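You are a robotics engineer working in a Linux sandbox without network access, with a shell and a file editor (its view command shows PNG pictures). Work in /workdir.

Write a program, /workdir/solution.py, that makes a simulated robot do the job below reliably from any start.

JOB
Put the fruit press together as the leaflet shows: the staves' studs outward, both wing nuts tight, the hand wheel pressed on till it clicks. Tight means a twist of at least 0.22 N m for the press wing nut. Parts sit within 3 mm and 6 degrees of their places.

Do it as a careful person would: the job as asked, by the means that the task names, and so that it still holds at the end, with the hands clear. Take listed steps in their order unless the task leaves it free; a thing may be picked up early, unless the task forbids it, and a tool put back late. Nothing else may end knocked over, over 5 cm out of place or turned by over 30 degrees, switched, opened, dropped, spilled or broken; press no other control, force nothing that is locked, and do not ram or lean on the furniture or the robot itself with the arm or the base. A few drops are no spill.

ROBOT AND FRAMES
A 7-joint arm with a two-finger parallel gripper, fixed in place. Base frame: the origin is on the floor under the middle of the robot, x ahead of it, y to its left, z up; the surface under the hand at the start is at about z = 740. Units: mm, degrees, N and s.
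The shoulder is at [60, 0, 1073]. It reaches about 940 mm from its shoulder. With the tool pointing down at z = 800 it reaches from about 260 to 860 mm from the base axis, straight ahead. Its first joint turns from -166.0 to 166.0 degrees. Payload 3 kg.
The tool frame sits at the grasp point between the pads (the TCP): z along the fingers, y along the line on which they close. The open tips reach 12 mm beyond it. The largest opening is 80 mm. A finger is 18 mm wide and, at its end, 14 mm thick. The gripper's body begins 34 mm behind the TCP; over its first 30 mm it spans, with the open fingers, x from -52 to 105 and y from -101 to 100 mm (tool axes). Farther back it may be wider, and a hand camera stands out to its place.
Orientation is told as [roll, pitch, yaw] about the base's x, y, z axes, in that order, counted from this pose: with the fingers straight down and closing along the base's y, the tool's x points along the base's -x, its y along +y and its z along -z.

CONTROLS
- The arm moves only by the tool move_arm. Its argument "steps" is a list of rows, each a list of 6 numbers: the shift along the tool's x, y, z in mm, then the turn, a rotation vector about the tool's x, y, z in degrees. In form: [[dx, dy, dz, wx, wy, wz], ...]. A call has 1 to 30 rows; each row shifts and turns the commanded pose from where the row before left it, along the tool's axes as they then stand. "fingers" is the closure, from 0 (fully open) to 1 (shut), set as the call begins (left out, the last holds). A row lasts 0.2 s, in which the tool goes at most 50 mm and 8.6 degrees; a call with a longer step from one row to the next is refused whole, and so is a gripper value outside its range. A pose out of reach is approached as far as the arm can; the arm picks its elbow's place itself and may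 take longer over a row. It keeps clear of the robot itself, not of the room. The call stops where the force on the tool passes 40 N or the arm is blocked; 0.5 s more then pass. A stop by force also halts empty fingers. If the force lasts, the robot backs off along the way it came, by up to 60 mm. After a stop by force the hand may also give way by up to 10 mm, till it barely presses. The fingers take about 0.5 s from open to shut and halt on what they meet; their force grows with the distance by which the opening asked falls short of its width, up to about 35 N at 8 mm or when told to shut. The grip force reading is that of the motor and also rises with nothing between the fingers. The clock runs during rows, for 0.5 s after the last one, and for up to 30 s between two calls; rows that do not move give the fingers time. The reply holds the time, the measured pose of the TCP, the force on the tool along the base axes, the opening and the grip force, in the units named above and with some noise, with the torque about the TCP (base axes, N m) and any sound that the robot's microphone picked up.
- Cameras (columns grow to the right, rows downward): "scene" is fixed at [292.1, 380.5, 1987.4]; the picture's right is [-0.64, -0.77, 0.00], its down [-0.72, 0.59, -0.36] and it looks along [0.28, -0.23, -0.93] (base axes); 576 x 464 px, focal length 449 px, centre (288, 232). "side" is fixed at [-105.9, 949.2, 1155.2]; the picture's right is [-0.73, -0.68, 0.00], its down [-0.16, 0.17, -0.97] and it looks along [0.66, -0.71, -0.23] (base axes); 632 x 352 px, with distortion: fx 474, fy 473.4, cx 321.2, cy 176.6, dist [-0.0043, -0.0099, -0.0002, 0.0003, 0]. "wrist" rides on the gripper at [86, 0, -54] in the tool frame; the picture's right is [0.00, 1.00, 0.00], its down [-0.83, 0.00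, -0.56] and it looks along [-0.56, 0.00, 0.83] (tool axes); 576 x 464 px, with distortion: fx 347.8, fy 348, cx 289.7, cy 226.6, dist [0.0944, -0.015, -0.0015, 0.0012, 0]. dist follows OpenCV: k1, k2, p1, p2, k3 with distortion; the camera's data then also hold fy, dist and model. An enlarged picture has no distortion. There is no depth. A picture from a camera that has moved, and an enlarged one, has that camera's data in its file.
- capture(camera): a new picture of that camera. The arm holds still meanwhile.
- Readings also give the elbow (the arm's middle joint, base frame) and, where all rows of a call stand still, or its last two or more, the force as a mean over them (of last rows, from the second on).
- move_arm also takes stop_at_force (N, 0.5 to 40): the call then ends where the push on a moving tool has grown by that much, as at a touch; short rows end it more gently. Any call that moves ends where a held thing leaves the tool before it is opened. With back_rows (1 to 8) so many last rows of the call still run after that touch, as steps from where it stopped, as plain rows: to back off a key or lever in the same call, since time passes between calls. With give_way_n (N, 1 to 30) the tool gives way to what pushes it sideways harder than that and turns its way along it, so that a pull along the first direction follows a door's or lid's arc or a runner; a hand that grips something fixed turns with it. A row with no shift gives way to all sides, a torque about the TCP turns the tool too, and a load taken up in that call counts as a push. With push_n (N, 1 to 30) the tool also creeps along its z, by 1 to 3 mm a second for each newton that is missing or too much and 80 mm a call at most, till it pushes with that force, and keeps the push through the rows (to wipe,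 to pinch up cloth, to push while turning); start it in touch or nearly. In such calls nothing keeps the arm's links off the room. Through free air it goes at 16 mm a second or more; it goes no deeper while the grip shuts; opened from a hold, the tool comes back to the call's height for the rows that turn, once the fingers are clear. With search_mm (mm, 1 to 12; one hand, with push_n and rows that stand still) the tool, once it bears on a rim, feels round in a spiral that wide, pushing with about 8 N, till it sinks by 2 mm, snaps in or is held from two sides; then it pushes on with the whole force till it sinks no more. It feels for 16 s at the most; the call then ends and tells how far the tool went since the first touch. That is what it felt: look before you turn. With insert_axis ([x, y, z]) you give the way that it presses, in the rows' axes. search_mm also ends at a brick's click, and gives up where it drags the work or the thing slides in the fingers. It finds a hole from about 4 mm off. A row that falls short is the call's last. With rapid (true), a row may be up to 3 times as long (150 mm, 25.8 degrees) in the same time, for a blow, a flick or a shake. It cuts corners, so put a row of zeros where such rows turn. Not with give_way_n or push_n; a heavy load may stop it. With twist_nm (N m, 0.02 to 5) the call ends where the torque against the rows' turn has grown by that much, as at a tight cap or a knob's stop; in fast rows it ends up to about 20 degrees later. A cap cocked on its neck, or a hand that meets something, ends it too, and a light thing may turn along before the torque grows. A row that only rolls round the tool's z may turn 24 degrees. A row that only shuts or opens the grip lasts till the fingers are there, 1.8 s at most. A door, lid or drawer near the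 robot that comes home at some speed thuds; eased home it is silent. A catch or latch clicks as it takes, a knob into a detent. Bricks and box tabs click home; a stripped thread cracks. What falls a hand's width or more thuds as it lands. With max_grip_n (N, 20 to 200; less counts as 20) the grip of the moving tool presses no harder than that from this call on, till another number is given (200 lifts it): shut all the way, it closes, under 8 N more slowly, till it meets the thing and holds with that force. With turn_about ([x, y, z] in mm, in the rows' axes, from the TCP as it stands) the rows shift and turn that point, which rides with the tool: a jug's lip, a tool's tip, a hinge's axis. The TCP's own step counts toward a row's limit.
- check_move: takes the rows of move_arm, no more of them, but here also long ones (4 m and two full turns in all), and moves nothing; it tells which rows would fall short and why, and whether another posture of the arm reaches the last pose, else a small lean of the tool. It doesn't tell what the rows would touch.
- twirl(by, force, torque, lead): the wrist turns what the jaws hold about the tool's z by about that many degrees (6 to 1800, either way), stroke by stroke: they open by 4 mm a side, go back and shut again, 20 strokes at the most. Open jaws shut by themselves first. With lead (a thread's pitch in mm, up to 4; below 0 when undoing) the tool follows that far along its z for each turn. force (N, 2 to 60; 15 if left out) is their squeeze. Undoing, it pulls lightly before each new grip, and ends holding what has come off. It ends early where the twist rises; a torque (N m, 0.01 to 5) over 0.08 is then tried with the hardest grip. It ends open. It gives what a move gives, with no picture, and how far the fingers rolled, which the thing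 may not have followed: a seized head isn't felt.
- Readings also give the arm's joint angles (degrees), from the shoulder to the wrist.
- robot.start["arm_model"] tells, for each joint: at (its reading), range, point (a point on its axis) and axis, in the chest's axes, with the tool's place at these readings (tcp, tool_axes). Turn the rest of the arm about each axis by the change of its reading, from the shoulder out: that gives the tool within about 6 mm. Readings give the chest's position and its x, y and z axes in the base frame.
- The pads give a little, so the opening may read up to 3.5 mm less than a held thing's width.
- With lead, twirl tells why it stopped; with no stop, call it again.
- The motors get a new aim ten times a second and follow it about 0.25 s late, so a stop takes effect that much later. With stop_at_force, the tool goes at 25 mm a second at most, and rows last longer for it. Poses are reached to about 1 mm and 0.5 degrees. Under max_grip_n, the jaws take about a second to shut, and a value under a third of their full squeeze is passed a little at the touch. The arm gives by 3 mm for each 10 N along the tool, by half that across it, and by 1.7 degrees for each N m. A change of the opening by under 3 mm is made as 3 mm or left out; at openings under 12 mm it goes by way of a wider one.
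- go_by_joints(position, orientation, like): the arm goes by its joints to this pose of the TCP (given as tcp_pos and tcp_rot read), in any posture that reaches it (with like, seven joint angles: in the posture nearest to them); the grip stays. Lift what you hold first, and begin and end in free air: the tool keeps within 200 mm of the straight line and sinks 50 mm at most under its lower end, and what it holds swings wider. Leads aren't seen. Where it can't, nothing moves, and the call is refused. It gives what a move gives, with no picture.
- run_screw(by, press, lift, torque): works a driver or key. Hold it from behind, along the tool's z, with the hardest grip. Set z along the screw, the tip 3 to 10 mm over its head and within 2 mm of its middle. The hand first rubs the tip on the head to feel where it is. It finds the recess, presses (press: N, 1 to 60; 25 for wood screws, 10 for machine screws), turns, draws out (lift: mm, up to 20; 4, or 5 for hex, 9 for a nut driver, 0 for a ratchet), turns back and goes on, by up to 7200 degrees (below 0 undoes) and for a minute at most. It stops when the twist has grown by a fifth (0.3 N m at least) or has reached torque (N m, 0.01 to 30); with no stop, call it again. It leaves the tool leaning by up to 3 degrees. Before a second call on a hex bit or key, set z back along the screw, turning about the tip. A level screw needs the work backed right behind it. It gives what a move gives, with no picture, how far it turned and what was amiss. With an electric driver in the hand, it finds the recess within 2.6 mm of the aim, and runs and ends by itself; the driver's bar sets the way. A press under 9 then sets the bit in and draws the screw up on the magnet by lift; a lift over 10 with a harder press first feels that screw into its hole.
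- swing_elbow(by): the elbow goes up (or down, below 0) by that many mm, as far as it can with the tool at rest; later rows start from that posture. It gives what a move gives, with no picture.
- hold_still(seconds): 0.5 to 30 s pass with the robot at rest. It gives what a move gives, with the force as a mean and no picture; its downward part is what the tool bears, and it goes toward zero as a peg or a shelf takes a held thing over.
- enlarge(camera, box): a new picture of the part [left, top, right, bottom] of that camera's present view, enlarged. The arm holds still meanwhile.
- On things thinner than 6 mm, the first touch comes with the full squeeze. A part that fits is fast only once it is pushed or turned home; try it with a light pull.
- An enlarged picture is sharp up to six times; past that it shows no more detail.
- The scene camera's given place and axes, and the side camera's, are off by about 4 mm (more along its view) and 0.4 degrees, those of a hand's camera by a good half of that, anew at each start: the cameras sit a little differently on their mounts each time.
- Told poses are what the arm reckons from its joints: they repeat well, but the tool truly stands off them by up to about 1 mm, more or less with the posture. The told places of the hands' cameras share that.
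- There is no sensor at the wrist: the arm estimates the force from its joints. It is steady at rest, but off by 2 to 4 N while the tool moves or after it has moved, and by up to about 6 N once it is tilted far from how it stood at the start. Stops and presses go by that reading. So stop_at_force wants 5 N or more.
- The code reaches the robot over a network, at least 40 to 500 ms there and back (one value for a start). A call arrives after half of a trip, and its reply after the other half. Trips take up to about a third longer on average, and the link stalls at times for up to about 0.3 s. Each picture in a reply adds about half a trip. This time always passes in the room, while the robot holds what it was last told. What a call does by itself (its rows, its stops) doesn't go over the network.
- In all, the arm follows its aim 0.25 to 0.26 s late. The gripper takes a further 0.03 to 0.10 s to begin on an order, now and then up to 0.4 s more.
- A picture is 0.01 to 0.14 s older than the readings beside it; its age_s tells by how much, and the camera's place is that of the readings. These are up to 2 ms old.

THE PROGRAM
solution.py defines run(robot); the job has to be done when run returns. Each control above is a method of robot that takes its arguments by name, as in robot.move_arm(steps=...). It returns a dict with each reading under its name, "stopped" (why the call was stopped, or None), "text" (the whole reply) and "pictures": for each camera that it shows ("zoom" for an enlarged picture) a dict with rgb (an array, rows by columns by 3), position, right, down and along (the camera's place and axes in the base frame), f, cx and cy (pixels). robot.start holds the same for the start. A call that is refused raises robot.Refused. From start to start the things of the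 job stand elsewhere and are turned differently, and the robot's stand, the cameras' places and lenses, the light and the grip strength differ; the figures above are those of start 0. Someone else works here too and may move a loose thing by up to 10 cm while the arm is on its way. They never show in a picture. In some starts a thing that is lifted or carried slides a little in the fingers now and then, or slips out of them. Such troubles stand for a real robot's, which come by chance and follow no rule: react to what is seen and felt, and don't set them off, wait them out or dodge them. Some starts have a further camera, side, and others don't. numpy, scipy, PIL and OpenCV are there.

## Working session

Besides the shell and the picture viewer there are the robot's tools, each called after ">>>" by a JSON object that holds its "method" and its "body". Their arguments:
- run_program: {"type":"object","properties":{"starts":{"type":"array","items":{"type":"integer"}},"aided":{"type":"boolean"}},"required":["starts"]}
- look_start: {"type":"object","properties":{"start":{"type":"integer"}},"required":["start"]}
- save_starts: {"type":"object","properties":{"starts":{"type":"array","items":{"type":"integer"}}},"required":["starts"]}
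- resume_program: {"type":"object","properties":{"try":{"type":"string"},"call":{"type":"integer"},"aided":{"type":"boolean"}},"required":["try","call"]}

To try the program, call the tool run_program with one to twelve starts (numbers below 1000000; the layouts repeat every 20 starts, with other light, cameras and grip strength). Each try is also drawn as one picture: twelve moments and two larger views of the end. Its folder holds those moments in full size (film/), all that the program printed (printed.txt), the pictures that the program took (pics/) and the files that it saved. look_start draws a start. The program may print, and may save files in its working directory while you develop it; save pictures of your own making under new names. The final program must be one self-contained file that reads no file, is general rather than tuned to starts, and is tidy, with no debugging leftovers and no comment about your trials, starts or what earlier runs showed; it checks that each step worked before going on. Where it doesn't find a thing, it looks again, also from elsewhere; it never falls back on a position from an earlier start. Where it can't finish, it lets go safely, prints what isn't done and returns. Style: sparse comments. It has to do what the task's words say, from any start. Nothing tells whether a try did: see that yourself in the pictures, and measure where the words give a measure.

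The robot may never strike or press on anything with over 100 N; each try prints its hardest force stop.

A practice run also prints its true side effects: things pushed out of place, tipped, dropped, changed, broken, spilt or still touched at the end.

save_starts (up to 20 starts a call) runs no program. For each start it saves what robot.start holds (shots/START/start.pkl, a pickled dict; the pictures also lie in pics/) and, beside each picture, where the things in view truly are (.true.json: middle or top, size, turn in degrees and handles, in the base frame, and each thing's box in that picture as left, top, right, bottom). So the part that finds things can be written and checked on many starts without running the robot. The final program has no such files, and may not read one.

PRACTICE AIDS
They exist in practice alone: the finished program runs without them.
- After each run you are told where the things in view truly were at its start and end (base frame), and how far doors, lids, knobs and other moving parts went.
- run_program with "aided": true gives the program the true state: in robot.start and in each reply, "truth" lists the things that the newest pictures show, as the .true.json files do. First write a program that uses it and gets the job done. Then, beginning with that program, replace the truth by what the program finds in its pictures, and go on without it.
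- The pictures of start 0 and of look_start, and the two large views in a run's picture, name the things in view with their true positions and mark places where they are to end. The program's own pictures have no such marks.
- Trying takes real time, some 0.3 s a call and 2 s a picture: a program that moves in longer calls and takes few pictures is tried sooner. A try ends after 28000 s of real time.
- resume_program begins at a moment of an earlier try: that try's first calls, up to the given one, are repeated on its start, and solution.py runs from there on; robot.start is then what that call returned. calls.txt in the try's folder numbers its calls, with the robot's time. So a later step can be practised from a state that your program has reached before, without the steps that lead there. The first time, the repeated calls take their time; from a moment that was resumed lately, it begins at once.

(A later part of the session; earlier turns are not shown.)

```bash
cd /workdir; ls; wc -l dev/p*.py; ls runs | tail -15; cat dev/build.py
```

```text
dev
pics
runs
shots
solution.py
start0
    92 dev/p1_geom.py
    54 dev/p2_parts.py
   134 dev/p2_shape.py
   170 dev/p3_arm.py
   253 dev/p4_view.py
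   216 dev/p5_world.py
   407 dev/p6_plan.py
   587 dev/p7_job.py
     6 dev/pp.py
    11 dev/pp2.py
  1930 total
037_start7
037_start9
038_start14
039_start14
040_start14
041_start20
041_start21
041_start22
041_start23
041_start24
041_start25
041_start26
041_start27
041_start28
041_start29
import sys,re
P=['p1_geom','p2_shape','p2_parts','p3_arm','p4_view','p5_world','p6_plan','p7_job']
src='\n\n\n'.join(open(f'/workdir/dev/{n}.py').read().strip('\n') for n in P)+'\n'
if sys.argv[1:]==['final']:
    src=''.join(l for l in src.splitlines(True) if not l.rstrip().endswith('#dev'))
else:
    for n in ['d_base']+sys.argv[1:]: src+='\n'+open(f'/workdir/dev/{n}.py').read()
compile(src,'solution.py','exec'); open('/workdir/solution.py','w').write(src); print(len(src.splitlines()),'lines')
```

```bash
cd /workdir; cat dev/p7_job.py
```

```text
# ---------------------------------------------------------------- looking and handling

TABLE, ABOVE = 740.0, 45.0


class Worker:
    def __init__(self, robot):
        self.robot, self.arm, self.camera = robot, Arm(robot), Camera(robot.start)
        self.world = World(TABLE)
        self.planner = Planner(self.world, self.arm)
        self.held = self.in_hand = self.move = None
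        self.upset = True

    @property
    def base(self):
        return self.world.all(press)[0].T

    def picture(self, points=None):
        """A view of the wrist camera, enlarged round the points if there are any."""
        plain = self.camera.plain
        if points is not None:
            plain.told = self.arm.pose @ self.camera.mount
            uv = plain.project(points)[0]
            half = plain.size / 2 * np.clip((np.ptp(uv, axis=0) + 50) / plain.size, 0.25, 1).max()
            middle = np.clip((uv.min(0) + uv.max(0)) / 2, half, plain.size - half)
        if points is None or half[0] > 0.42 * plain.size[0]:
            reply = self.robot.capture(camera="wrist")
        else:
            reply = self.robot.enlarge(camera="wrist", box=[int(v) for v in (*(middle - half), *(middle + half))])
        return View(self.camera, self.arm.opening, reply["pictures"].get("zoom") or reply["pictures"]["wrist"])

    def go(self, T, q, opening=None):
        arm = self.arm
        riders = finger_points(arm.opening, opening or arm.opening)[::3]
        if self.held:
            riders = np.vstack([riders, apply(self.in_hand, self.held.shape.sparse)])
        relief = Relief(self.world, self.held)
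        way = self.planner.route(arm.pose, arm.q, T, q, riders, relief) or self.planner.route(arm.pose, arm.q, T, q, riders, relief, 0.4)
        if not way:
            raise Blocked("there is no free way")
        up, across, q_top, down = way
        followed = arm.kin.track(arm.q, up + across)
        by_rows = followed is not None and arm.kin.strays(followed[-1], q_top) < 7
        arm.stopped = False
        there = arm.through(up + across if by_rows else up) and by_rows and arm.kin.strays(arm.q, q_top) < 12
        if not (there or arm.stopped or arm.travel(down[0], q_top) or arm.stopped):
            say("REFUSED jump") #dev
            arm.through(across[np.argmin([gap(arm.pose, P)[0] for P in across]):])
        if not arm.stopped and (len(down) > 1 or opening is not None):
            path = [P for A, B in zip([arm.pose, *down[1:]], down[1:] or [T]) for P in line(A, B, 20 if B[2, 3] < T[2, 3] + 40 else 49)]
            arm.follow(path + [T] * max(0, 2 - len(path)), opening)
        if arm.stopped or gap(arm.pose, T)[0] > 8:
            say("MET", arm.pose[:3, 3], T[:3, 3], arm.q, q_top) #dev
            arm.shift(Z * 30, 10)
            raise Blocked("the arm didn't get there")

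    def sweep(self, azimuth, height, turned):
        """Views of the whole table, from a near and a far row."""
        views, kin = [], self.arm.kin
        stations = [(a, 380, 520, 0) for a in (-42, -14, 14, 42)] + [(a, 650, 690, 180) for a in (36, 12, -12, -36)]
        if self.arm.pose[2, 3] < TABLE + 330:
            self.arm.through(self.planner.rise(self.arm.pose, self.arm.q, TABLE + 380)[0][1:])
        for angle, radius, seen, spin in stations:
            out, foot = toward(azimuth + angle + turned), kin.shoulder * (1, 1, 0) + Z * TABLE
            tools = [aimed(foot + out * (radius - draw) + Z * height, foot + out * seen, heading(out) + spin) @ inv(self.camera.mount)
                     for draw in range(0, 200, 20)]
            q, ok = kin.posture(tools)
            if ok.any() and self.arm.jump(tools[ok.argmax()], q[ok.argmax()]):
                views.append(self.picture())
        return views

    def survey(self):
        """Finds the press and everything round it."""
        world, camera, views = self.world, self.camera, []
        ahead = np.array([*self.arm.pose[:2, 3], TABLE])
        score, T = search(PRESS, UPRIGHT, [camera.plain], ahead, 550, 1)[0]
        for azimuth in np.array((0, 60, -60)) + heading((T[:3, 3] if score > 0.3 else ahead) - self.arm.kin.shoulder):
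            views = self.sweep(azimuth, 490, 0)
            camera.table = table_shade([v.rgb for v in views])
            score, T = search(PRESS, UPRIGHT, views, self.arm.kin.shoulder * (1, 1, 0) + toward(azimuth) * 600 + Z * TABLE, 450, 1)[0]
            if score > 0.45:
                break
        else:
            raise Trouble("the press wasn't found")
        base = Thing(press, fit(PRESS, T, views, (20, 20, 0.05, 0.05, 0.05, 10), (9, 7, 5, 4, 3, 2, 1.5, 1, 1), calibrate=True)[0])
        world.things.append(base)
        for kind in (leaflet, basket):
            world.seek_backdrop(kind, views + [Camera(self.robot.start, "scene").plain])
        for kind in [rack] + LOOSE:
            world.seek(kind, views, apply(base.T, X * -70), 700)
        say("survey", score, azimuth, [(t.kind.name, round(getattr(t, "q", 0), 2)) for t in world.things]) #dev
        close = []
        for side in (90, 180, 270):
            with contextlib.suppress(Blocked):
                self.go(*self.planner.viewpoint(base, 300, camera.mount, unit(toward(azimuth + side) + 1.2 * Z)))
                close.append(self.picture(apply(base.T, PRESS.hull.corners)))
        base.T, quality = fit(PRESS, base.T, views + close, (5, 5, 0.05, 0.05, 0.05, 2), (3, 2, 1.5, 1, 0.7), world.screens(base.centre, base), calibrate=True)
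        say("press", quality, base.T[:3, 3], rotvec(base.T[:3, :3]), camera.error[:3, 3], rotvec(camera.error[:3, :3])) #dev
        for thing in world.things[1:]:
            if thing.kind not in (leaflet, basket):
                thing.T = fit(thing.shape, thing.T, views, thing.kind.doubt, (3, 1.5, 1), world.screens(thing.centre, thing))[0]
                world.settle(thing, thing.centre + Z)

    def glances(self, thing, turned=0):
        """Views of a thing's place from above and from two sides; yields them as they grow."""
        views, facing = [], heading(thing.centre) + turned
        for side in (Z, toward(facing + 120) + 2 * Z, toward(facing - 120) + 2 * Z):
            with contextlib.suppress(Blocked):
                self.go(*self.planner.viewpoint(thing, 340, self.camera.mount, side, [view.eye for view in views]))
                views.append(self.picture())
                if len(views) > 1:
                    yield views

    def search_all(self):
        """Looks over the table again for whatever is missing, and then on the press and the rack."""
        world = self.world
        for height, turned in ((470, 6), (430, -8), (500, 14)):
            if any(map(world.missing, LOOSE)):
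                views = self.sweep(heading(self.base[:3, 3] - self.arm.kin.shoulder), height, turned)
                for kind in LOOSE:
                    world.seek(kind, views, apply(self.base, X * -70), 700)
            for place in world.all(press) + world.all(rack):
                if any(map(world.missing, LOOSE)):
                    for views in list(self.glances(place, 10 * turned))[-1:]:
                        for kind in LOOSE:
                            world.seek(kind, views, place.centre, 220, fallen=True)

    def take_stock(self):
        """Forgets the loose things that are no longer where they were, and looks for them."""
        world, views = self.world, self.sweep(heading(self.base[:3, 3] - self.arm.kin.shoulder), 490, 0)
        for thing in world.loose():
            T, quality = fit(thing.shape, thing.T, views, thing.kind.doubt, (6, 3, 1.5, 1), world.screens(thing.centre, thing))
            say("stock", thing.kind.name, "%.2f" % quality, apply(T, thing.shape.centre) - thing.centre) #dev
            thing.known = False
            if quality < thing.kind.least:
                world.things.remove(thing)
        self.search_all()
        self.upset = True

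    def find_again(self, thing):
        """Forgets a thing that isn't where it was and looks for it, first nearby."""
        say("LOST", thing.kind.name, thing.centre) #dev
        world, views, self.upset = self.world, [], True
        world.things.remove(thing)
        world.ghosts.append(thing.centre)
        for views in self.glances(thing):
            if world.seek(thing.kind, views, thing.centre, 220, 0.5):
                return
        if not (views and world.seek(thing.kind, views, thing.centre, 200, 0.4, fallen=True)):
            self.search_all()

    def inspect(self, thing):
        """A good look at a thing from above; tells whether it is there."""
        side = unit((self.arm.kin.shoulder - thing.centre) * (1, 1, 0))
        if thing.kind is stave:
            side = thing.T[:3, 1] * np.sign(side @ thing.T[:3, 1])
        side = Z + 0.7 * side * (thing.centre[2] > TABLE + 45)
        self.go(*self.planner.viewpoint(thing, 170 + 1.3 * thing.shape.radius, self.camera.mount, side, self.world.poor_eyes[-3:]))
        if self.world.refit(thing, self.picture(apply(thing.T, thing.shape.hull.corners))):
            return True
        self.find_again(thing)
        return False

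    def lower(self, level, slow, force=7.0):
        """Straight down to a level, the last millimetres by feel; returns how far above it the tool stopped."""
        arm = self.arm
        if arm.pose[2, 3] > level + slow + 5:
            arm.shift(Z * (level + slow - arm.pose[2, 3]), 30)
        arm.shift(Z * (level - arm.pose[2, 3]), 2.5, stop_at_force=force)
        say("lower", arm.pose[2, 3] - level, arm.force, bool(arm.reply["stopped"])) #dev
        return arm.pose[2, 3] - level

    def take(self, thing, move):
        """Grips a thing; tells whether it is held as planned."""
        arm, grip, before = self.arm, move.grip, thing.rest
        thing.failed.append(move.tool)
        self.go(moved(move.tool, Z * ABOVE), move.q, grip.opening)
        if not self.world.refit(thing, self.picture(apply(thing.T, thing.shape.hull.corners))):
            self.find_again(thing)
            return False
        check(thing) #dev
        tool = self.planner.retake(thing, move, before)
        if tool is None:
            say("replan") #dev
            return False
        arm.through([moved(tool, Z * ABOVE), moved(tool, Z * 20)], step=15)
        arm.shift((tool - arm.pose)[:3, 3], 3, stop_at_force=7)
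        say("down", (arm.pose - tool)[:3, 3], arm.force, bool(arm.reply["stopped"])) #dev
        if arm.pose[2, 3] < tool[2, 3] + 2.5:
            arm.grip(0)
            say("gripped", arm.opening, grip.width, arm.reply["gripper_force"], arm.force) #dev
            if max(0.7, grip.width - 4) < arm.opening < grip.width + 1.5:
                seen = inv(arm.pose) @ thing.T
                spot = apply(grip.G, Z * 5)
                turned = pose(R=align(seen[:3, :3] @ grip.G[:3, 1], Y) @ seen[:3, :3])
                self.in_hand = moved(turned, apply(seen, spot) * (1, 0, 1) - apply(turned, spot))
                self.held, self.move, arm.width = thing, move, arm.opening
                thing.placed, thing.views, thing.failed = False, [], []
                return True
            arm.grip(max(grip.opening, arm.opening + 6))
        thing.known = False
        arm.shift(Z * ABOVE)
        return False

    def recover(self):
        """Looks for the part that has slipped out of the fingers."""
        thing, self.held = self.held, None
        say("SLIP", thing.kind.name, self.arm.pose[:3, 3]) #dev
        thing.T, thing.known = self.arm.pose @ self.in_hand, False
        thing.T = moved(thing.T, Z * (20 - Relief(self.world, thing).above(thing.centre, 20)))
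        self.find_again(thing)

    def see_held(self, view):
        """Measures how the part sits in the fingers; it is taken to have slid or swung only if that matches clearly better."""
        thing, before = self.held, view.tool @ self.in_hand
        trials = [(before, roll, (2, 0.5, 2, 1.5, 0.1, 1.5), 0.04) for roll in thing.kind.rolls]
        trials += [(moved(before, Z * -drop), UPRIGHT, (3, 0.5, 3, 1.5, 0.5, 1.5), 0) for drop in (0, 4.5, 9)]
        trials += [(about(view.tool[:3, 3], rot(view.tool[:3, 1] * angle)) @ before, UPRIGHT, (3, 0.5, 3, 1.5, 5, 1.5), -0.07) for angle in (0, 5, -5)]
        found = []
        for start, roll, doubt, trust in trials:
            T, quality = fit(thing.shape, start @ roll, [view], doubt, (5, 3, 1.5, 0.8, 0.5), frame=view.tool)
            found.append((quality + trust, T @ inv(roll)))
        quality, T = max(found, key=lambda f: f[0])
        d = inv(view.tool) @ T @ inv(self.in_hand) #dev
        say("in hand", thing.kind.name, "%.2f" % quality, d[:3, 3], rotvec(d[:3, :3]), "".join("%3.0f" % (100 * f[0]) for f in found)) #dev
        keep(self, thing, view, before) #dev
        if quality > 0.25:
            self.in_hand = inv(view.tool) @ T
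        thing.T = view.tool @ self.in_hand
        check(thing) #dev

    def let_go(self):
        thing, self.held = self.held, None
        thing.T = self.arm.pose @ self.in_hand
        self.arm.grip(self.move.grip.opening)
        self.arm.shift(Z * ABOVE, step=20)

    def carry(self, thing, move, height):
        """Takes a thing and brings it to a height over its goal."""
        say("MOVE", thing.kind.name, thing.centre, "cost %.1f" % move.cost, "w", move.grip.width, "G", move.grip.G[:3, 3], move.grip.G[:3, 2], "z", move.tool[:3, 2], "->", move.goal[:3, 3], move.goal[:3, 2]) #dev
        if not self.take(thing, move):
            return False
        self.arm.through([moved(self.arm.pose, Z * 2), moved(self.arm.pose, Z * 25)], step=15)
        self.go(moved(move.goal @ move.grip.G, Z * height), move.goal_q)
        return True

    def set_down(self, goal):
        """Sets the held part on the table, from just over its place."""
        thing = self.held
        self.see_held(self.picture(apply(self.arm.pose @ self.in_hand, thing.shape.hull.corners)))
        tool = goal @ inv(self.in_hand)
        self.arm.through([moved(tool, Z * 20), moved(tool, Z * 4)], step=20)
        self.lower(tool[2, 3] - 2, 6, 5)
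        self.let_go()
        thing.known, thing.trail = angle_between(thing.T[:3, 2], Z) < 5, []
        thing.doubt = thing.kind.doubt if thing.T[2, 2] > 0.85 else ANYHOW
        if thing.T[2, 2] > 0.85:
            thing.T = flat(*thing.T[:2, 3], TABLE, heading(thing.T[:, 0]))

    def put_away(self):
        """Frees the hand of what it holds, at a clear place."""
        arm, grip = self.arm, Grip(inv(self.in_hand), self.move.grip.width, 0, False, True)
        self.held.T = arm.pose @ self.in_hand
        say("PUT AWAY", self.held.kind.name) #dev
        move = self.planner.relay(self.held, [Move(grip, arm.pose, arm.q, 0)])
        if not move:
            raise Blocked(f"there is no place for the {self.held.kind.name}")
        self.go(moved(move.goal @ grip.G, Z * 20), move.goal_q)
        self.set_down(move.goal)

    def empty_hand(self):
        if self.arm.width:
            try:
                self.put_away()
            except Blocked:
                thing = self.held
< truncated lines 277-305 >
...     """Does one thing that makes one of the things easier to take; tells whether there was anything to try."""
        planner = self.planner
        for thing in things:
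            if not thing.known and not self.inspect(thing):
                return True
            if move := planner.relay(thing, planner.lifts(thing), places):
                if self.carry(thing, move, 20):
                    self.set_down(move.goal)
                return True
        for thing in things if depth else ():
            if self.free_up(planner.hindrances(thing, lambda t: planner.relay(t, planner.lifts(t))), None, depth - 1):
                return True
        for thing in things:
            lure = planner.lure(thing)
            move = planner.drag(thing, lure)
            if not move and depth and self.free_up(planner.hindrances(thing, lambda t: planner.drag(t, lure)), None, depth - 1):
                return True
            if move := move or len(thing.trail) < 12 and planner.drag(thing, lure, -50):
                self.drag(thing, move)
                return True
        return False

    def fetch(self, kind, goals, height):
        """Gets a loose part of a kind into a grip that can set it at one of the goals and holds it over that, unless something is lost meanwhile."""
        planner = self.planner
        for _ in range(16):
            if self.upset:
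                return False
            if all(t.placed for t in self.world.all(kind)):
                self.search_all()
            loose = sorted((t for t in self.world.all(kind) if not t.placed), key=planner.effort)
            if not loose:
                raise Blocked(f"a {kind.name} wasn't found")
            thing = loose[0]
            if not thing.known and not self.inspect(thing):
                continue
            if thing.views: check(thing) #dev
            if move := planner.bring(thing, [m for m in planner.lifts(thing) if m.grip.final], goals, hover=height):
                if self.carry(thing, move, height):
                    return True
            elif not self.free_up(loose, goals):
                break
        raise Blocked(f"no {kind.name} could be taken")


# ---------------------------------------------------------------- the job

HOVER, TIGHT = 10.0, 0.75
OFFSETS = [np.zeros(3), np.zeros(3), X, -X, Y, -Y]


class Job(Worker):
    def aim_at(self, goal, reference, engage):
        """The tool pose that puts the held part at the goal, from one picture of both."""
        low = apply(moved(goal, Z * engage), self.held.shape.hull.corners * (1, 1, 0.3))
        view = self.picture(np.vstack([low, apply(reference.T, reference.shape.hull.corners)]) if self.held.kind is stave else None)
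        self.see_held(view)
        others = self.world.screens(reference.centre, reference)
        T, quality = fit(reference.shape, reference.T, [view], (1, 1, 0.5, 0.05, 0.05, 0.3), (2, 1, 0.6, 0.4), others, frame=pose(goal[:3, 3]))
        seen = T @ inv(reference.T) @ goal if quality > 0.2 else goal
        say("target", reference.kind.name, "%.2f" % quality, seen[:3, 3] - goal[:3, 3], rotvec(seen[:3, :3] @ goal[:3, :3].T)) #dev
        return seen @ inv(self.in_hand)

    def insert(self, goal, engage, reference):
        """Lowers the held part onto its place, which it enters engage mm before it is home."""
        arm, thing = self.arm, self.held
        for offset in OFFSETS:
            tool = moved(self.aim_at(goal, reference, engage), offset)
            if Relief(self.world, thing).gaps(tool[None], BODY_POINTS, 1.5)[0, 0] < 1:
                break
            tool = moved(tool, Dev.off) #dev
            arm.home_in(moved(tool, Z * (engage + 5)), self.in_hand[:3, 3])
            level, enough = tool[2, 3], np.clip(engage / 2 - 1, 3, 8)
            if self.lower(level - 1, engage + 15, 8) > 2.5 and abs(arm.pose[2, 3] - level - engage) > 3:
                self.lower(level - 1, engage + 15, 14)
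            if enough < arm.pose[2, 3] - level < engage + 6 and thing.kind is not nut:
                start = arm.pose #dev
                arm.follow([arm.pose] * 2, push_n=10, search_mm=2.5, insert_axis=(-arm.pose[2, :3]).tolist())
                say("searched", (arm.pose - start)[:3, 3], gap(arm.pose, start)[1], arm.force) #dev
                if arm.pose[2, 3] - level < engage - 2:
                    self.lower(level - 1, engage + 15, 10)
            if arm.pose[2, 3] - level < enough:
                say("IN", thing.kind.name, (arm.pose @ self.in_hand - goal)[:3, 3]) #dev
                return
            arm.through([moved(tool, Z * (engage + HOVER))], step=10)
        raise Blocked(f"the {thing.kind.name} doesn't go in")

    def seated(self, thing, goal):
        """Looks whether a part that was let go sits at its place."""
        thing.T, others = goal, self.world.screens(goal[:3, 3], thing)
        views, corners = [], apply(goal, thing.shape.hull.corners)
        outside = heading(goal[:3, 1] if thing.kind is stave else self.arm.kin.shoulder - thing.centre)
        for side in (None, 50, -50):
            if side:
                self.go(*self.planner.viewpoint(thing, 260, self.camera.mount, toward(outside + side) + Z))
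            views.append(self.picture(corners))
            T, quality = fit(thing.shape, goal, views, (1.5, 1.5, 5, 3, 3, 4), (7, 4, 2, 1, 0.7), others)
            off = norm((apply(T, thing.shape.centre) - thing.centre) / (4, 4, 3)), angle_between(T[:3, 2], Z)
            say("seated", thing.kind.name, "%.2f" % quality, apply(T, thing.shape.centre) - thing.centre, off[1], stud_sign(T, views, others) if thing.kind is stave else "") #dev
            if quality > 0.25 and off[0] < 1 and off[1] < 4 and (thing.kind is not stave or stud_sign(T, views, others) > 0.15):
                check(thing) #dev
                return True
        thing.T, thing.known, thing.doubt, self.upset = T, False, ANYHOW, True
        return False

    def plain_fit(self, goal, engage, reference):
        self.insert(goal, engage, reference)
        self.let_go()
        return goal

    def off_centre(self, thing):
        """How far a part has to move to be at its place, as seen from above; infinite if it isn't seen there."""
        base = self.world.all(press)[0]
        self.go(*self.planner.viewpoint(thing, 280, self.camera.mount))
        view = self.picture(apply(base.T, PRESS.hull.corners))
        (seen, quality), (under, _) = (fit(t.shape, t.T, [view], (2, 2, 0.3, 0.1, 0.1, 1), (5, 3, 2, 1, 0.6), self.world.screens(t.centre, t))
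                                       for t in (thing, base))
        say("centre", "%.2f %.2f" % (quality, _), (under @ inv(base.T) @ thing.T - seen)[:3, 3]) #dev
        return (under @ inv(base.T) @ thing.T - seen)[:3, 3] * (1, 1, 0) if quality > 0.33 else np.full(3, np.inf)

    def centred_fit(self, goal, engage, reference):
        """Sets a part on that has play, and shifts it till it is in the middle."""
        arm, thing = self.arm, self.held
        self.insert(goal, engage, reference)
        tool = arm.pose
        for _ in range(4):
            self.let_go()
            thing.T = goal
            miss = self.off_centre(thing)
            if not 1.6 < norm(miss) < 6:
                break
            self.go(moved(tool, Z * ABOVE), self.move.goal_q, self.move.grip.opening)
            arm.through([moved(tool, Z * 20), tool], step=10)
            arm.grip(0)
            self.held, tool = thing, moved(tool, 0.85 * miss)
            arm.through([tool], step=1)
        else:
            self.let_go()
        return goal

    def screw_fit(self, goal, engage, reference):
        """Starts a nut by its wing tips and then tightens it."""
        arm, thing = self.arm, self.held
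        back = arm.q[6] + 100
        goal = goal @ turn(Z * back)
        arm.roll(-back)
        self.insert(goal, engage, reference)
        start, axis = arm.pose, apply(arm.pose @ self.in_hand, Z * 6)
        arm.follow([pose(Z * -k / 20) @ about(axis, rot(Z * -8 * k)) @ start for k in range(1, 26)])
        self.held = None
        arm.grip(54)
        tight = self.tighten(np.array([*axis[:2], self.base[2, 3] + NUT_SEAT + 27]))
        goal = flat(*goal[:2, 3], self.base[2, 3] + NUT_SEAT, heading(arm.pose[:, 0]) + 45)
        arm.roll(-20)
        arm.shift(Z * ABOVE, step=20)
        if not tight and self.seated(thing, goal):
            raise Trouble("a wing nut doesn't get tight")
        return goal

    def tighten(self, over):
        """Drives a nut's wings round with the fingers' edges, half a turn a stroke; tells whether the twist has risen."""
        arm = self.arm
        centre = pose(over, rot(Z * (heading(arm.pose[:, 1]) - 90 + 148)) @ DOWN)
        for _ in range(18):
            arm.grip(54)
            arm.through([centre @ turn(Z * arm.rolled(centre))], step=5)
            arm.roll(-102 - arm.rolled(centre))
            arm.grip(24)
            twist = 0
            log = [] #dev
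            for _ in range(20):
                if arm.rolled(centre) > 99 or gap(arm.pose, centre)[0] > 6:
                    break
                arm.roll(min(102 - arm.rolled(centre), 10 if twist > 0.3 else 34))
                twist = abs(arm.reply["wrist_torque"][2])
                log.append(twist) #dev
                if twist > TIGHT: say("stroke TIGHT", np.array(log) * 10, arm.force) #dev
                if twist > TIGHT:
                    return True
            say("stroke", np.array(log) * 10, arm.force) #dev
        return False

    def click_fit(self, goal, engage, reference):
        arm = self.arm
        arm.heard.clear()
        self.insert(goal, engage, reference)
        for force, step in ((24, 1.2), (34, 1.2), (39, 1.2), (39, 4)):
            level = arm.pose[2, 3] #dev
            arm.shift(Z * -35, step, stop_at_force=force)
            say("push", arm.pose[2, 3] - level, arm.force, arm.heard) #dev
            if any(word in line for line in arm.heard for word in ("snap", "click")):
                self.let_go()
                return moved(goal, Z * -1.3)
        self.let_go()
        raise Trouble("the hand wheel doesn't click")

    def install(self, name, kind, place, yaws, engage, reference, fix):
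        """Fetches a part, fixes it at a place on the press and looks whether it sits there."""
        if self.fetch(kind, [self.base @ place @ turn(Z * yaw) for yaw in yaws], engage + HOVER):
            thing = self.held
            if self.seated(thing, fix(self.move.goal, engage, self.world.all(reference)[0])):
                thing.placed = name
                checkpoint(self) #dev

    def steps(self):
        """The leaflet's steps that are not done, in their order."""
        plain, round_about = self.plain_fit, range(0, 360, 15)
        steps = [("stave ring", ring, pose(Z * RING_SEAT), range(0, 360, 45), 10.4, press, plain)]
        steps += [(f"stave {k}", stave, flat(0, 0, STAVE_SEAT, angle - 90) @ pose(Y * SLOT_RADIUS), [0], 18, ring, plain)
                  for k, angle in enumerate((22.5, -22.5, 67.5, -67.5, 112.5, -112.5, 157.5, -157.5), 1)]
        steps += [("hoop", hoop, pose(Z * HOOP_SEAT), (0, 180), 22.5, press, self.centred_fit)]
        steps += [(f"sleeve {k}", sleeve, pose((*post, SLEEVE_SEAT)), round_about, POST_TOP - SLEEVE_SEAT, press, plain) for k, post in enumerate(POSTS, 1)]
        steps += [("yoke", yoke, pose(Z * YOKE_SEAT), (90, 270), POST_TOP - YOKE_SEAT - 27, press, plain)]
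        steps += [(f"wing nut {k}", nut, pose((*post, POST_TOP - 8)), round_about, 8, yoke, self.screw_fit) for k, post in enumerate(POSTS, 1)]
        steps += [("hand wheel", wheel, pose(Z * WHEEL_SEAT), range(0, 360, 90), 18, yoke, self.click_fit)]
        return [step for step in steps if step[0] not in [t.placed for t in self.world.things]]

    def awkward(self):
        """The loose parts that lie on the press, or that will be hard to take when their turn comes."""
        world, built, gone = self.world, [], []
        found = [t for t in world.loose() if (np.abs(apply(inv(self.base), t.centre) - Z * 150) < (90, 125, 122)).all()]
        for kind, steps in itertools.groupby(self.steps(), lambda step: step[1]) if not found else ():
            parts = [Thing(kind, self.base @ place @ turn(Z * yaws[0])) for _, _, place, yaws, *_ in steps]
            loose = [t for t in world.loose() if t.kind is kind]
            for thing in loose:
                with world.supposing([t for t in gone + loose if t is not thing], built + parts * (kind is stave)):
                    found += [thing] * (bool(thing.trail) or len(self.planner.lifts(thing)) < 4)
            built, gone = built + parts, gone + loose
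        return sorted(found, key=self.planner.effort)

    def review(self):
        """The hoop lies loose on the studs, so it is looked at once more before the yoke covers it."""
        for thing in self.world.all(hoop):
            if thing.placed and norm(self.off_centre(thing)) > 2.4:
                thing.placed, thing.known, thing.doubt, self.upset = False, False, ANYHOW, True

    def assemble(self):
        """Does the steps; at first, and after any mishap, it brings forward whatever the growing press would put out of reach."""
        tries, in_doubt = collections.Counter(), False
        while steps := self.steps():
            name = steps[0][0]
            try:
                self.empty_hand()
                if in_doubt:
                    in_doubt = False
                    self.take_stock()
                if name == "yoke" and not self.upset:
                    self.review()
                self.upset = self.upset and tries[name, True] < 40 and self.free_up(self.awkward())
                tries[name, self.upset] += 1
                if tries[name, False] > 14:
                    raise Trouble(f"the {name} doesn't get into its place")
                if not self.upset:
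                    say("STEP", name) #dev
                    self.install(*steps[0])
            except (Slip, Blocked) as trouble:
                say("BLOCKED", trouble) #dev
                print(f"Trying again: {trouble}.")
                in_doubt = isinstance(trouble, Blocked)
                tries[trouble.args] += 1
                if tries[trouble.args] > (6 if in_doubt else 40):
                    raise

    def leave(self):
        """Lets go of whatever is held and lifts the hand clear."""
        arm = self.arm
        with contextlib.suppress(Trouble):
            if arm.width:
                self.empty_hand()
        arm.through(self.planner.rise(arm.pose, arm.q, max(arm.pose[2, 3] + 70, TABLE + 250))[0][1:])


def run(robot):
    job = Job(robot)
    Dev.job = job #dev
    try:
        job.survey()
        job.assemble()
        print("The press is put together.")
    except (Trouble, robot.Refused) as trouble:
        say("TROUBLE", trouble) #dev
        print(f"Stopped because {trouble}. Not done: {', '.join(step[0] for step in job.steps())}.")
    job.leave()
```

```bash
cd /workdir; cat dev/lg.sh; N=60 W=170 dev/lg.sh 041_start29 320 365
```

```text
#!/bin/bash
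# lg.sh RUN from to [pattern]: log lines between two call numbers
awk -v a=$2 -v b=$3 '{c=substr($2,2)+0; if(c>=a&&c<=b)print}' /workdir/runs/$1/log.txt | grep -v "home\|CHECKP\|orient\|TEXT move_arm stops so far: [0-9]*, the hardest at [0-9]* N$" | grep "${4:-.}" | tr -s ' ' | cut -c1-${W:-190} | head -${N:-45}
691 c320 p59 down [0.1 0.5 0.1] [ 0.7 -0.2 0.4] False
692 c321 p59 gripped 8.30 9 38.30 [ 0.6 -0.3 0.5]
702 c326 p60 in hand stave 0.82 [-0.2 0. 0. ] [ 0.5 -0. 0. ] 82 77 76 77 71 62 69
702 c326 p60 target ring 0.74 [ 0.5 -0.4 -0.1] [0. 0. 0.1]
707 c329 p60 lower 16.21 [ 0.9 -1.3 1.3] True
724 c330 p60 TEXT move_arm the tool went since the first touch: [-1.1, -1.4, -2.8]
724 c330 p60 searched [-1. -1.7 -2.9] 2.03 [1.6 0.8 6.5]
726 c331 p60 lower 13.21 [1.1 0.8 1.2] True
727 c333 p61 in hand stave 0.84 [-0.2 -0. -0. ] [-0.1 -0. -0. ] 84 79 80 83 72 64 71
727 c333 p61 target ring 0.75 [-0.4 -0.8 -0.1] [ 0. 0. -0.2]
734 c337 p61 lower 13.47 [ 0.9 -0.7 0.8] True
735 c338 p61 lower 13.47 [ 1.1 -0.1 0.7] True
753 c339 p61 TEXT move_arm the tool went since the first touch: [0.3, -2.7, -0.8]
753 c339 p61 searched [ 0.1 -2.7 -1. ] 1.17 [2.3 1.7 7.3]
754 c340 p61 lower 12.57 [ 2.6 0.8 -0.8] True
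756 c342 p62 in hand stave 0.82 [-0.1 -0. -0. ] [-0.1 0. -0. ] 82 78 79 81 72 64 68
756 c342 p62 target ring 0.62 [-0.4 -1. -0.1] [ 0. 0. -0.6]
761 c345 p62 lower 12.86 [ 0.4 -1.2 2. ] True
763 c346 p62 lower 12.86 [ 0.5 -1.3 2.3] True
780 c347 p62 TEXT move_arm the tool went since the first touch: [2.3, -0.2, 0.1]
780 c347 p62 searched [ 2.3 -0.1 0. ] 0.62 [-1.1 0.8 5.4]
782 c348 p62 lower 12.86 [-0.2 -0.2 1.1] True
783 c350 p63 in hand stave 0.79 [ 0.7 -0.1 0. ] [-0.7 0. -0.1] 79 75 76 78 71 66 68
783 c350 p63 target ring 0.74 [-0.6 -1.1 0.1] [ 0. 0. -0.7]
789 c354 p63 lower 12.35 [ 2.1 -1.2 0.8] True
791 c355 p63 lower 12.35 [ 2.5 -0.3 0.5] True
809 c356 p63 TEXT move_arm the tool went since the first touch: [2.4, 0.5, -0.2]
809 c356 p63 searched [ 2.1 0.7 -0.4] 0.22 [0.7 0.9 8.4]
810 c357 p63 lower 11.95 [0.6 0.1 2. ] True
812 c359 p64 in hand stave 0.80 [-0.6 0. 10.1] [ 0.1 -0.1 0. ] 78 75 75 80 65 64 69
812 c359 p64 target ring 0.73 [-0.7 -1.3 -0. ] [ 0. 0. -0.7]
818 c363 p64 lower 1.97 [-1.3 0.7 4.2] False
818 c363 p64 IN stave [-0.8 -0.2 0.9]
```

```bash
cd /workdir; N=40 W=170 dev/lg.sh 041_start29 720 795; echo ----; N=40 W=170 dev/lg.sh 041_start23 505 540
```

```text
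1557 c724 p140 in hand yoke 0.75 [ 0.9 -0. -1. ] [ 0.2 -0. -0. ] 75 71 71 71 64 64 64
1557 c724 p140 target press 0.05 [0. 0. 0.] [0. 0. 0.]
1563 c728 p140 lower 33.00 [ 2. -1.7 -2.8] True
1566 c729 p140 TEXT move_arm the tool went since the first touch: [0.5, -6.1, -10.8] / stopped in row 2: it sank and bears again, or is held from two sides; the commanded
1566 c729 p140 searched [ 0.8 -6.2 -11.1] 5.39 [ 2.4 -2. 0.1]
1568 c730 p140 lower 21.90 [ 2.3 -1.9 -1.2] True
1570 c732 p141 in hand yoke 0.69 [-0.9 -0. 0.5] [ 0.1 -0. 0.2] 69 67 67 15 63 63 63
1570 c732 p141 target press 0.00 [0. 0. 0.] [0. 0. 0.]
1578 c736 p141 lower 0.93 [ 0.6 -0.5 0. ] False
1578 c736 p141 IN yoke [-1.1 -0.2 -0.1]
1580 c739 p142 seated yoke 0.61 [-1.8 1. 0.2] 0.09 
1580 c739 p142 STEP wing nut 1
1589 c743 p143 refit wing nut 0.84 [ 0.8 -0.9 0.1] 1.09
1589 c743 p143 MOVE wing nut [ 628.7 -222.3 749. ] cost 8.0 w 43 G [ 0. 7.3 18.5] [ 0. -0.8 -0.6] z [-0. -0.6 -0.8] -> [ 490.6 -258.3 743.3] [0. 0.4 0.9]
1594 c746 p144 refit wing nut 0.77 [-0.5 -0.7 0.1] 1.29
1598 c748 p144 down [-0.3 -0.1 0.2] [ 1.5 -0.7 0.8] False
1600 c749 p144 gripped 42.70 43 37.70 [1.6 0. 0.6]
1608 c754 p145 in hand wing nut 0.71 [ 0. -0. 0.2] [-0.4 0. 0.4] 71 55 52 67 67 0 63 58 65
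1612 c756 p145 lower 2.01 [ 0.5 -0.6 -0.5] True
1617 c760 p146 refit wing nut 0.70 [-0.1 -1.8 0.2] 0.30
1617 c760 p146 MOVE wing nut [ 491. -260. 752.4] cost 4.5 w 43 G [ 0. 0. 25.5] [ 0. 0. -1.] z [-0. 0. -1.] -> [690.5 39.4 940.3] [ 0. -0. 1.]
1621 c763 p147 refit wing nut 0.83 [0.5 0.8 0.2] 0.10
1626 c765 p147 down [-0.2 0.6 -0.3] [ 0.3 -1.3 -0.3] False
1628 c766 p147 gripped 42.60 43 38.00 [ 0.6 -1. -0.3]
1637 c772 p148 in hand wing nut 0.77 [ 0.5 -0. 0.2] [-0.1 0. 0.2] 77 47 44 73 73 68 66 66 66
1637 c772 p148 target yoke 0.45 [ 0.3 0.2 -0.2] [-0. -0. -0.]
1642 c775 p148 lower 9.34 [ 0.8 -0.7 0.4] True
1643 c777 p149 in hand wing nut 0.77 [ 0.1 -0. -0.1] [-0.1 0. 0.1] 77 45 44 73 73 9 66 65 66
1643 c777 p149 target yoke 0.45 [ 0.4 0. -0.3] [-0. -0. -0.1]
1647 c779 p149 lower 8.52 [ 1.4 -1.1 0.2] True
1648 c781 p150 in hand wing nut 0.76 [ 0. 0. -0.] [-0. 0. 0.] 76 45 44 72 72 11 66 66 65
1648 c781 p150 target yoke 0.43 [ 0.5 0.4 -0.2] [-0. -0. -0.1]
1652 c783 p150 lower 10.05 [ 1.2 -0.4 0.8] True
1654 c785 p151 in hand wing nut 0.78 [-0. 0. -0.] [-0.1 0. 0.1] 78 45 45 74 73 8 66 66 66
1654 c785 p151 target yoke 0.46 [ 0.4 0.4 -0.2] [-0. -0. -0.1]
1660 c789 p151 lower 1.39 [-1.3 -2.5 1.3] True
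1660 c789 p151 IN wing nut [-0.7 -0.9 0.2]
----
794 c505 p98 down [-0. 0.3 -0.3] [-0.2 -0.9 1.6] False
795 c506 p98 gripped 42.50 43 47.20 [-0.4 -0.9 1.8]
804 c512 p99 in hand wing nut 0.78 [ 0.7 0.1 -0.2] [ 0.4 0. -0.3] 78 46 45 74 73 60 67 67 67
804 c512 p99 target yoke 0.51 [ 0.1 0.5 -0.2] [-0. -0. -0.]
808 c516 p99 lower 10.32 [ 0.3 -0.8 0.2] True
809 c518 p100 in hand wing nut 0.81 [ 0.1 0. -0.1] [0.1 0. 0. ] 81 45 45 78 77 11 70 70 71
809 c518 p100 target yoke 0.51 [ 0.2 0.5 -0.1] [-0. -0. -0.1]
813 c522 p100 lower 10.31 [0.3 0. 1.4] True
814 c524 p101 in hand wing nut 0.81 [ 0. 0. -0.1] [-0. 0. 0.] 81 45 46 78 77 12 71 70 70
814 c524 p101 target yoke 0.53 [ 0.4 0.6 -0.1] [-0. 0. -0.1]
818 c528 p101 lower 10.34 [-1.1 0.2 0.8] True
818 c530 p102 in hand wing nut 0.83 [-0.1 -0. 0. ] [-0. 0. -0.1] 83 45 46 80 78 13 73 72 73
818 c530 p102 target yoke 0.52 [ 0.4 0.3 -0.3] [-0. -0. -0.1]
823 c534 p102 lower 2.63 [-4. -2. 5.1] False
824 c535 p102 lower 1.63 [-2.3 -3.7 8.8] False
824 c535 p102 IN wing nut [-0.5 -1. 0.3]
```

```bash
cd /workdir; python3 dev/build.py; cat dev/d_base.py; cat dev/d_x.py
```

```text
1959 lines

# ---- dev
import time, pickle, traceback, os
np.set_printoptions(precision=1, suppress=True, linewidth=200)
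class Dev: out=None; t0=time.time(); calls=0; clock=0; truth=[]; npic=0; ck=0; off=np.zeros(3)
def say(*x):
    if Dev.out: print('%.0f c%d p%d'%(Dev.clock,Dev.calls,Dev.npic),*['%.2f'%v if isinstance(v,float) else v for v in x],file=Dev.out,flush=True)
def check(thing):
    c=[t for t in Dev.truth if t['name'].endswith(thing.kind.name)]
    if c:
        t=min(c,key=lambda t:norm(t['centre']-thing.centre))
        say('   truth',thing.kind.name,'err',thing.centre-t['centre'],'tilt %.1f/%s'%(angle_between(thing.T[:3,2],Z),t['tilt']),'yaw %.1f'%wrap(heading(thing.T[:3,0])+180-t['yaw']))
def keep(job,thing,view,before):
    c=[t for t in Dev.truth if t['name'].endswith(thing.kind.name)]
    if c: pickle.dump(dict(kind=thing.kind.name,before=before,told=view.told,f=view.f,middle=view.middle,jpg=cv2.imencode('.png',view.rgb)[1],opening=job.arm.opening,error=job.camera.error,table=job.camera.table,mount=job.camera.mount,final=job.move.grip.final,truth=min(c,key=lambda t:norm(t['centre']-thing.centre))),open('held%d.pkl'%Dev.calls,'wb'))
def checkpoint(job):
    Dev.ck+=1
    st=dict(things=[(t.kind.name,t.T,t.placed) for t in job.world.things],error=job.camera.error,table=job.camera.table,start=Dev.start,calls=Dev.calls,q=job.arm.q,pose=job.arm.pose)
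    pickle.dump(st,open('ck%d.pkl'%Dev.calls,'wb')); say('CHECKPOINT',Dev.calls)
class Proxy:
    def __init__(s,r,start=None): s.r=r; s.start=start or r.start; s.Refused=r.Refused; Dev.start={k:(v if k!='pictures' else {n:v[n] for n in ('wrist','scene') if n in v}) for k,v in s.start.items()}
    def __getattr__(s,n):
        f=getattr(s.r,n)
        def g(**k):
            d=f(**k); Dev.calls+=1; Dev.clock=d.get('clock',Dev.clock)
            if d.get('pictures'): Dev.npic+=1; t=d.get('truth',[]); Dev.truth=t['things'] if isinstance(t,dict) else t
            extra=[l for l in d['text'].split('\n') if l.split(':')[0] not in ('clock','tcp_pos','tcp_rot','force','wrist_torque','opening','gripper_force','joint angles','elbow','chest position','chest axes','mean force','truth',"joints allow a turn about the tool's z of") and not d.get('pictures')]
            extra=[l for l in extra if 'changed by as much as was asked' not in l and 'so far' not in l]
            if extra: say('   TEXT',n,' / '.join(extra)[:260])
            return d
        return g
def restore(robot,path):
    st=pickle.load(open(path,'rb')); job=Job(Proxy(robot,st['start'])); K={k.name:k for k in LOOSE+[press,rack,leaflet,basket]}
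    for n,T,placed in st['things']: job.world.things.append(Thing(K[n],T)); job.world.things[-1].placed=placed
    job.camera.error,job.camera.table=st['error'],st['table']
    job.arm.note(robot.start); Dev.calls=st['calls']; return job
_run=run
def run(robot):
    Dev.out=open('log.txt','w'); Dev.t0=time.time()
    try: main(robot)
    except Exception: say('EXC',traceback.format_exc()); print('EXC',traceback.format_exc()[-300:])
    import resource; say('END',time.time()-Dev.t0,'cpu',time.process_time(),'MB',resource.getrusage(0).ru_maxrss//1024)
def main(robot): _run(Proxy(robot))
class Dropper(Proxy):
    left=6; rng=None
    def move_arm(s,**k):
        job=Dev.job; go=Proxy.__getattr__(s,'move_arm')
        if s.rng is None: s.rng=np.random.default_rng(int(abs(s.start['tcp_pos'][0]*10+s.start['tcp_pos'][1]*100)))
        if s.left and job.held and job.arm.width and len(k['steps'])>=4 and set(k)=={'steps'} and not job.upset:
            T=job.arm.pose; c=[]
            for i,r in enumerate(k['steps']):
                T=T@pose(r[:3],rot(r[3:])); p=apply(T@job.in_hand,job.held.shape.centre); low=apply(T@job.in_hand,job.held.shape.hull.corners)[:,2].min()
                if 0<i and norm(r[:3])>15 and low>TABLE+90 and (norm((p-job.base[:3,3])[:2])<190 or norm((p-job.world.all(rack)[0].centre)[:2])<110): c.append((i,p))
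            if c and s.rng.random()<(0.2 if job.held.kind is stave else 0.35):
                i,p=c[s.rng.integers(len(c))]; s.left-=1
                go(steps=k['steps'][:i]); go(steps=k['steps'][i:i+2],fingers=0.0); say('DROP',job.held.kind.name,apply(inv(job.base),p))
                return go(steps=[[0]*6]*4,fingers=1.0)
        return go(**k)
def main(robot):
    job=Dev.job=Job(Dropper(robot)); job.survey()
    try:
        for t in job.world.all(stave):
            if job.planner.prying(t) is not None:
                say('JAMMED',t.centre)
                for _ in range(5):
                    if job.planner.prying(t) is not None: job.free_up([t])
        job.assemble(); print('The press is put together.')
    except Trouble as trouble: say('TROUBLE',trouble); print(trouble)
    job.leave()
```

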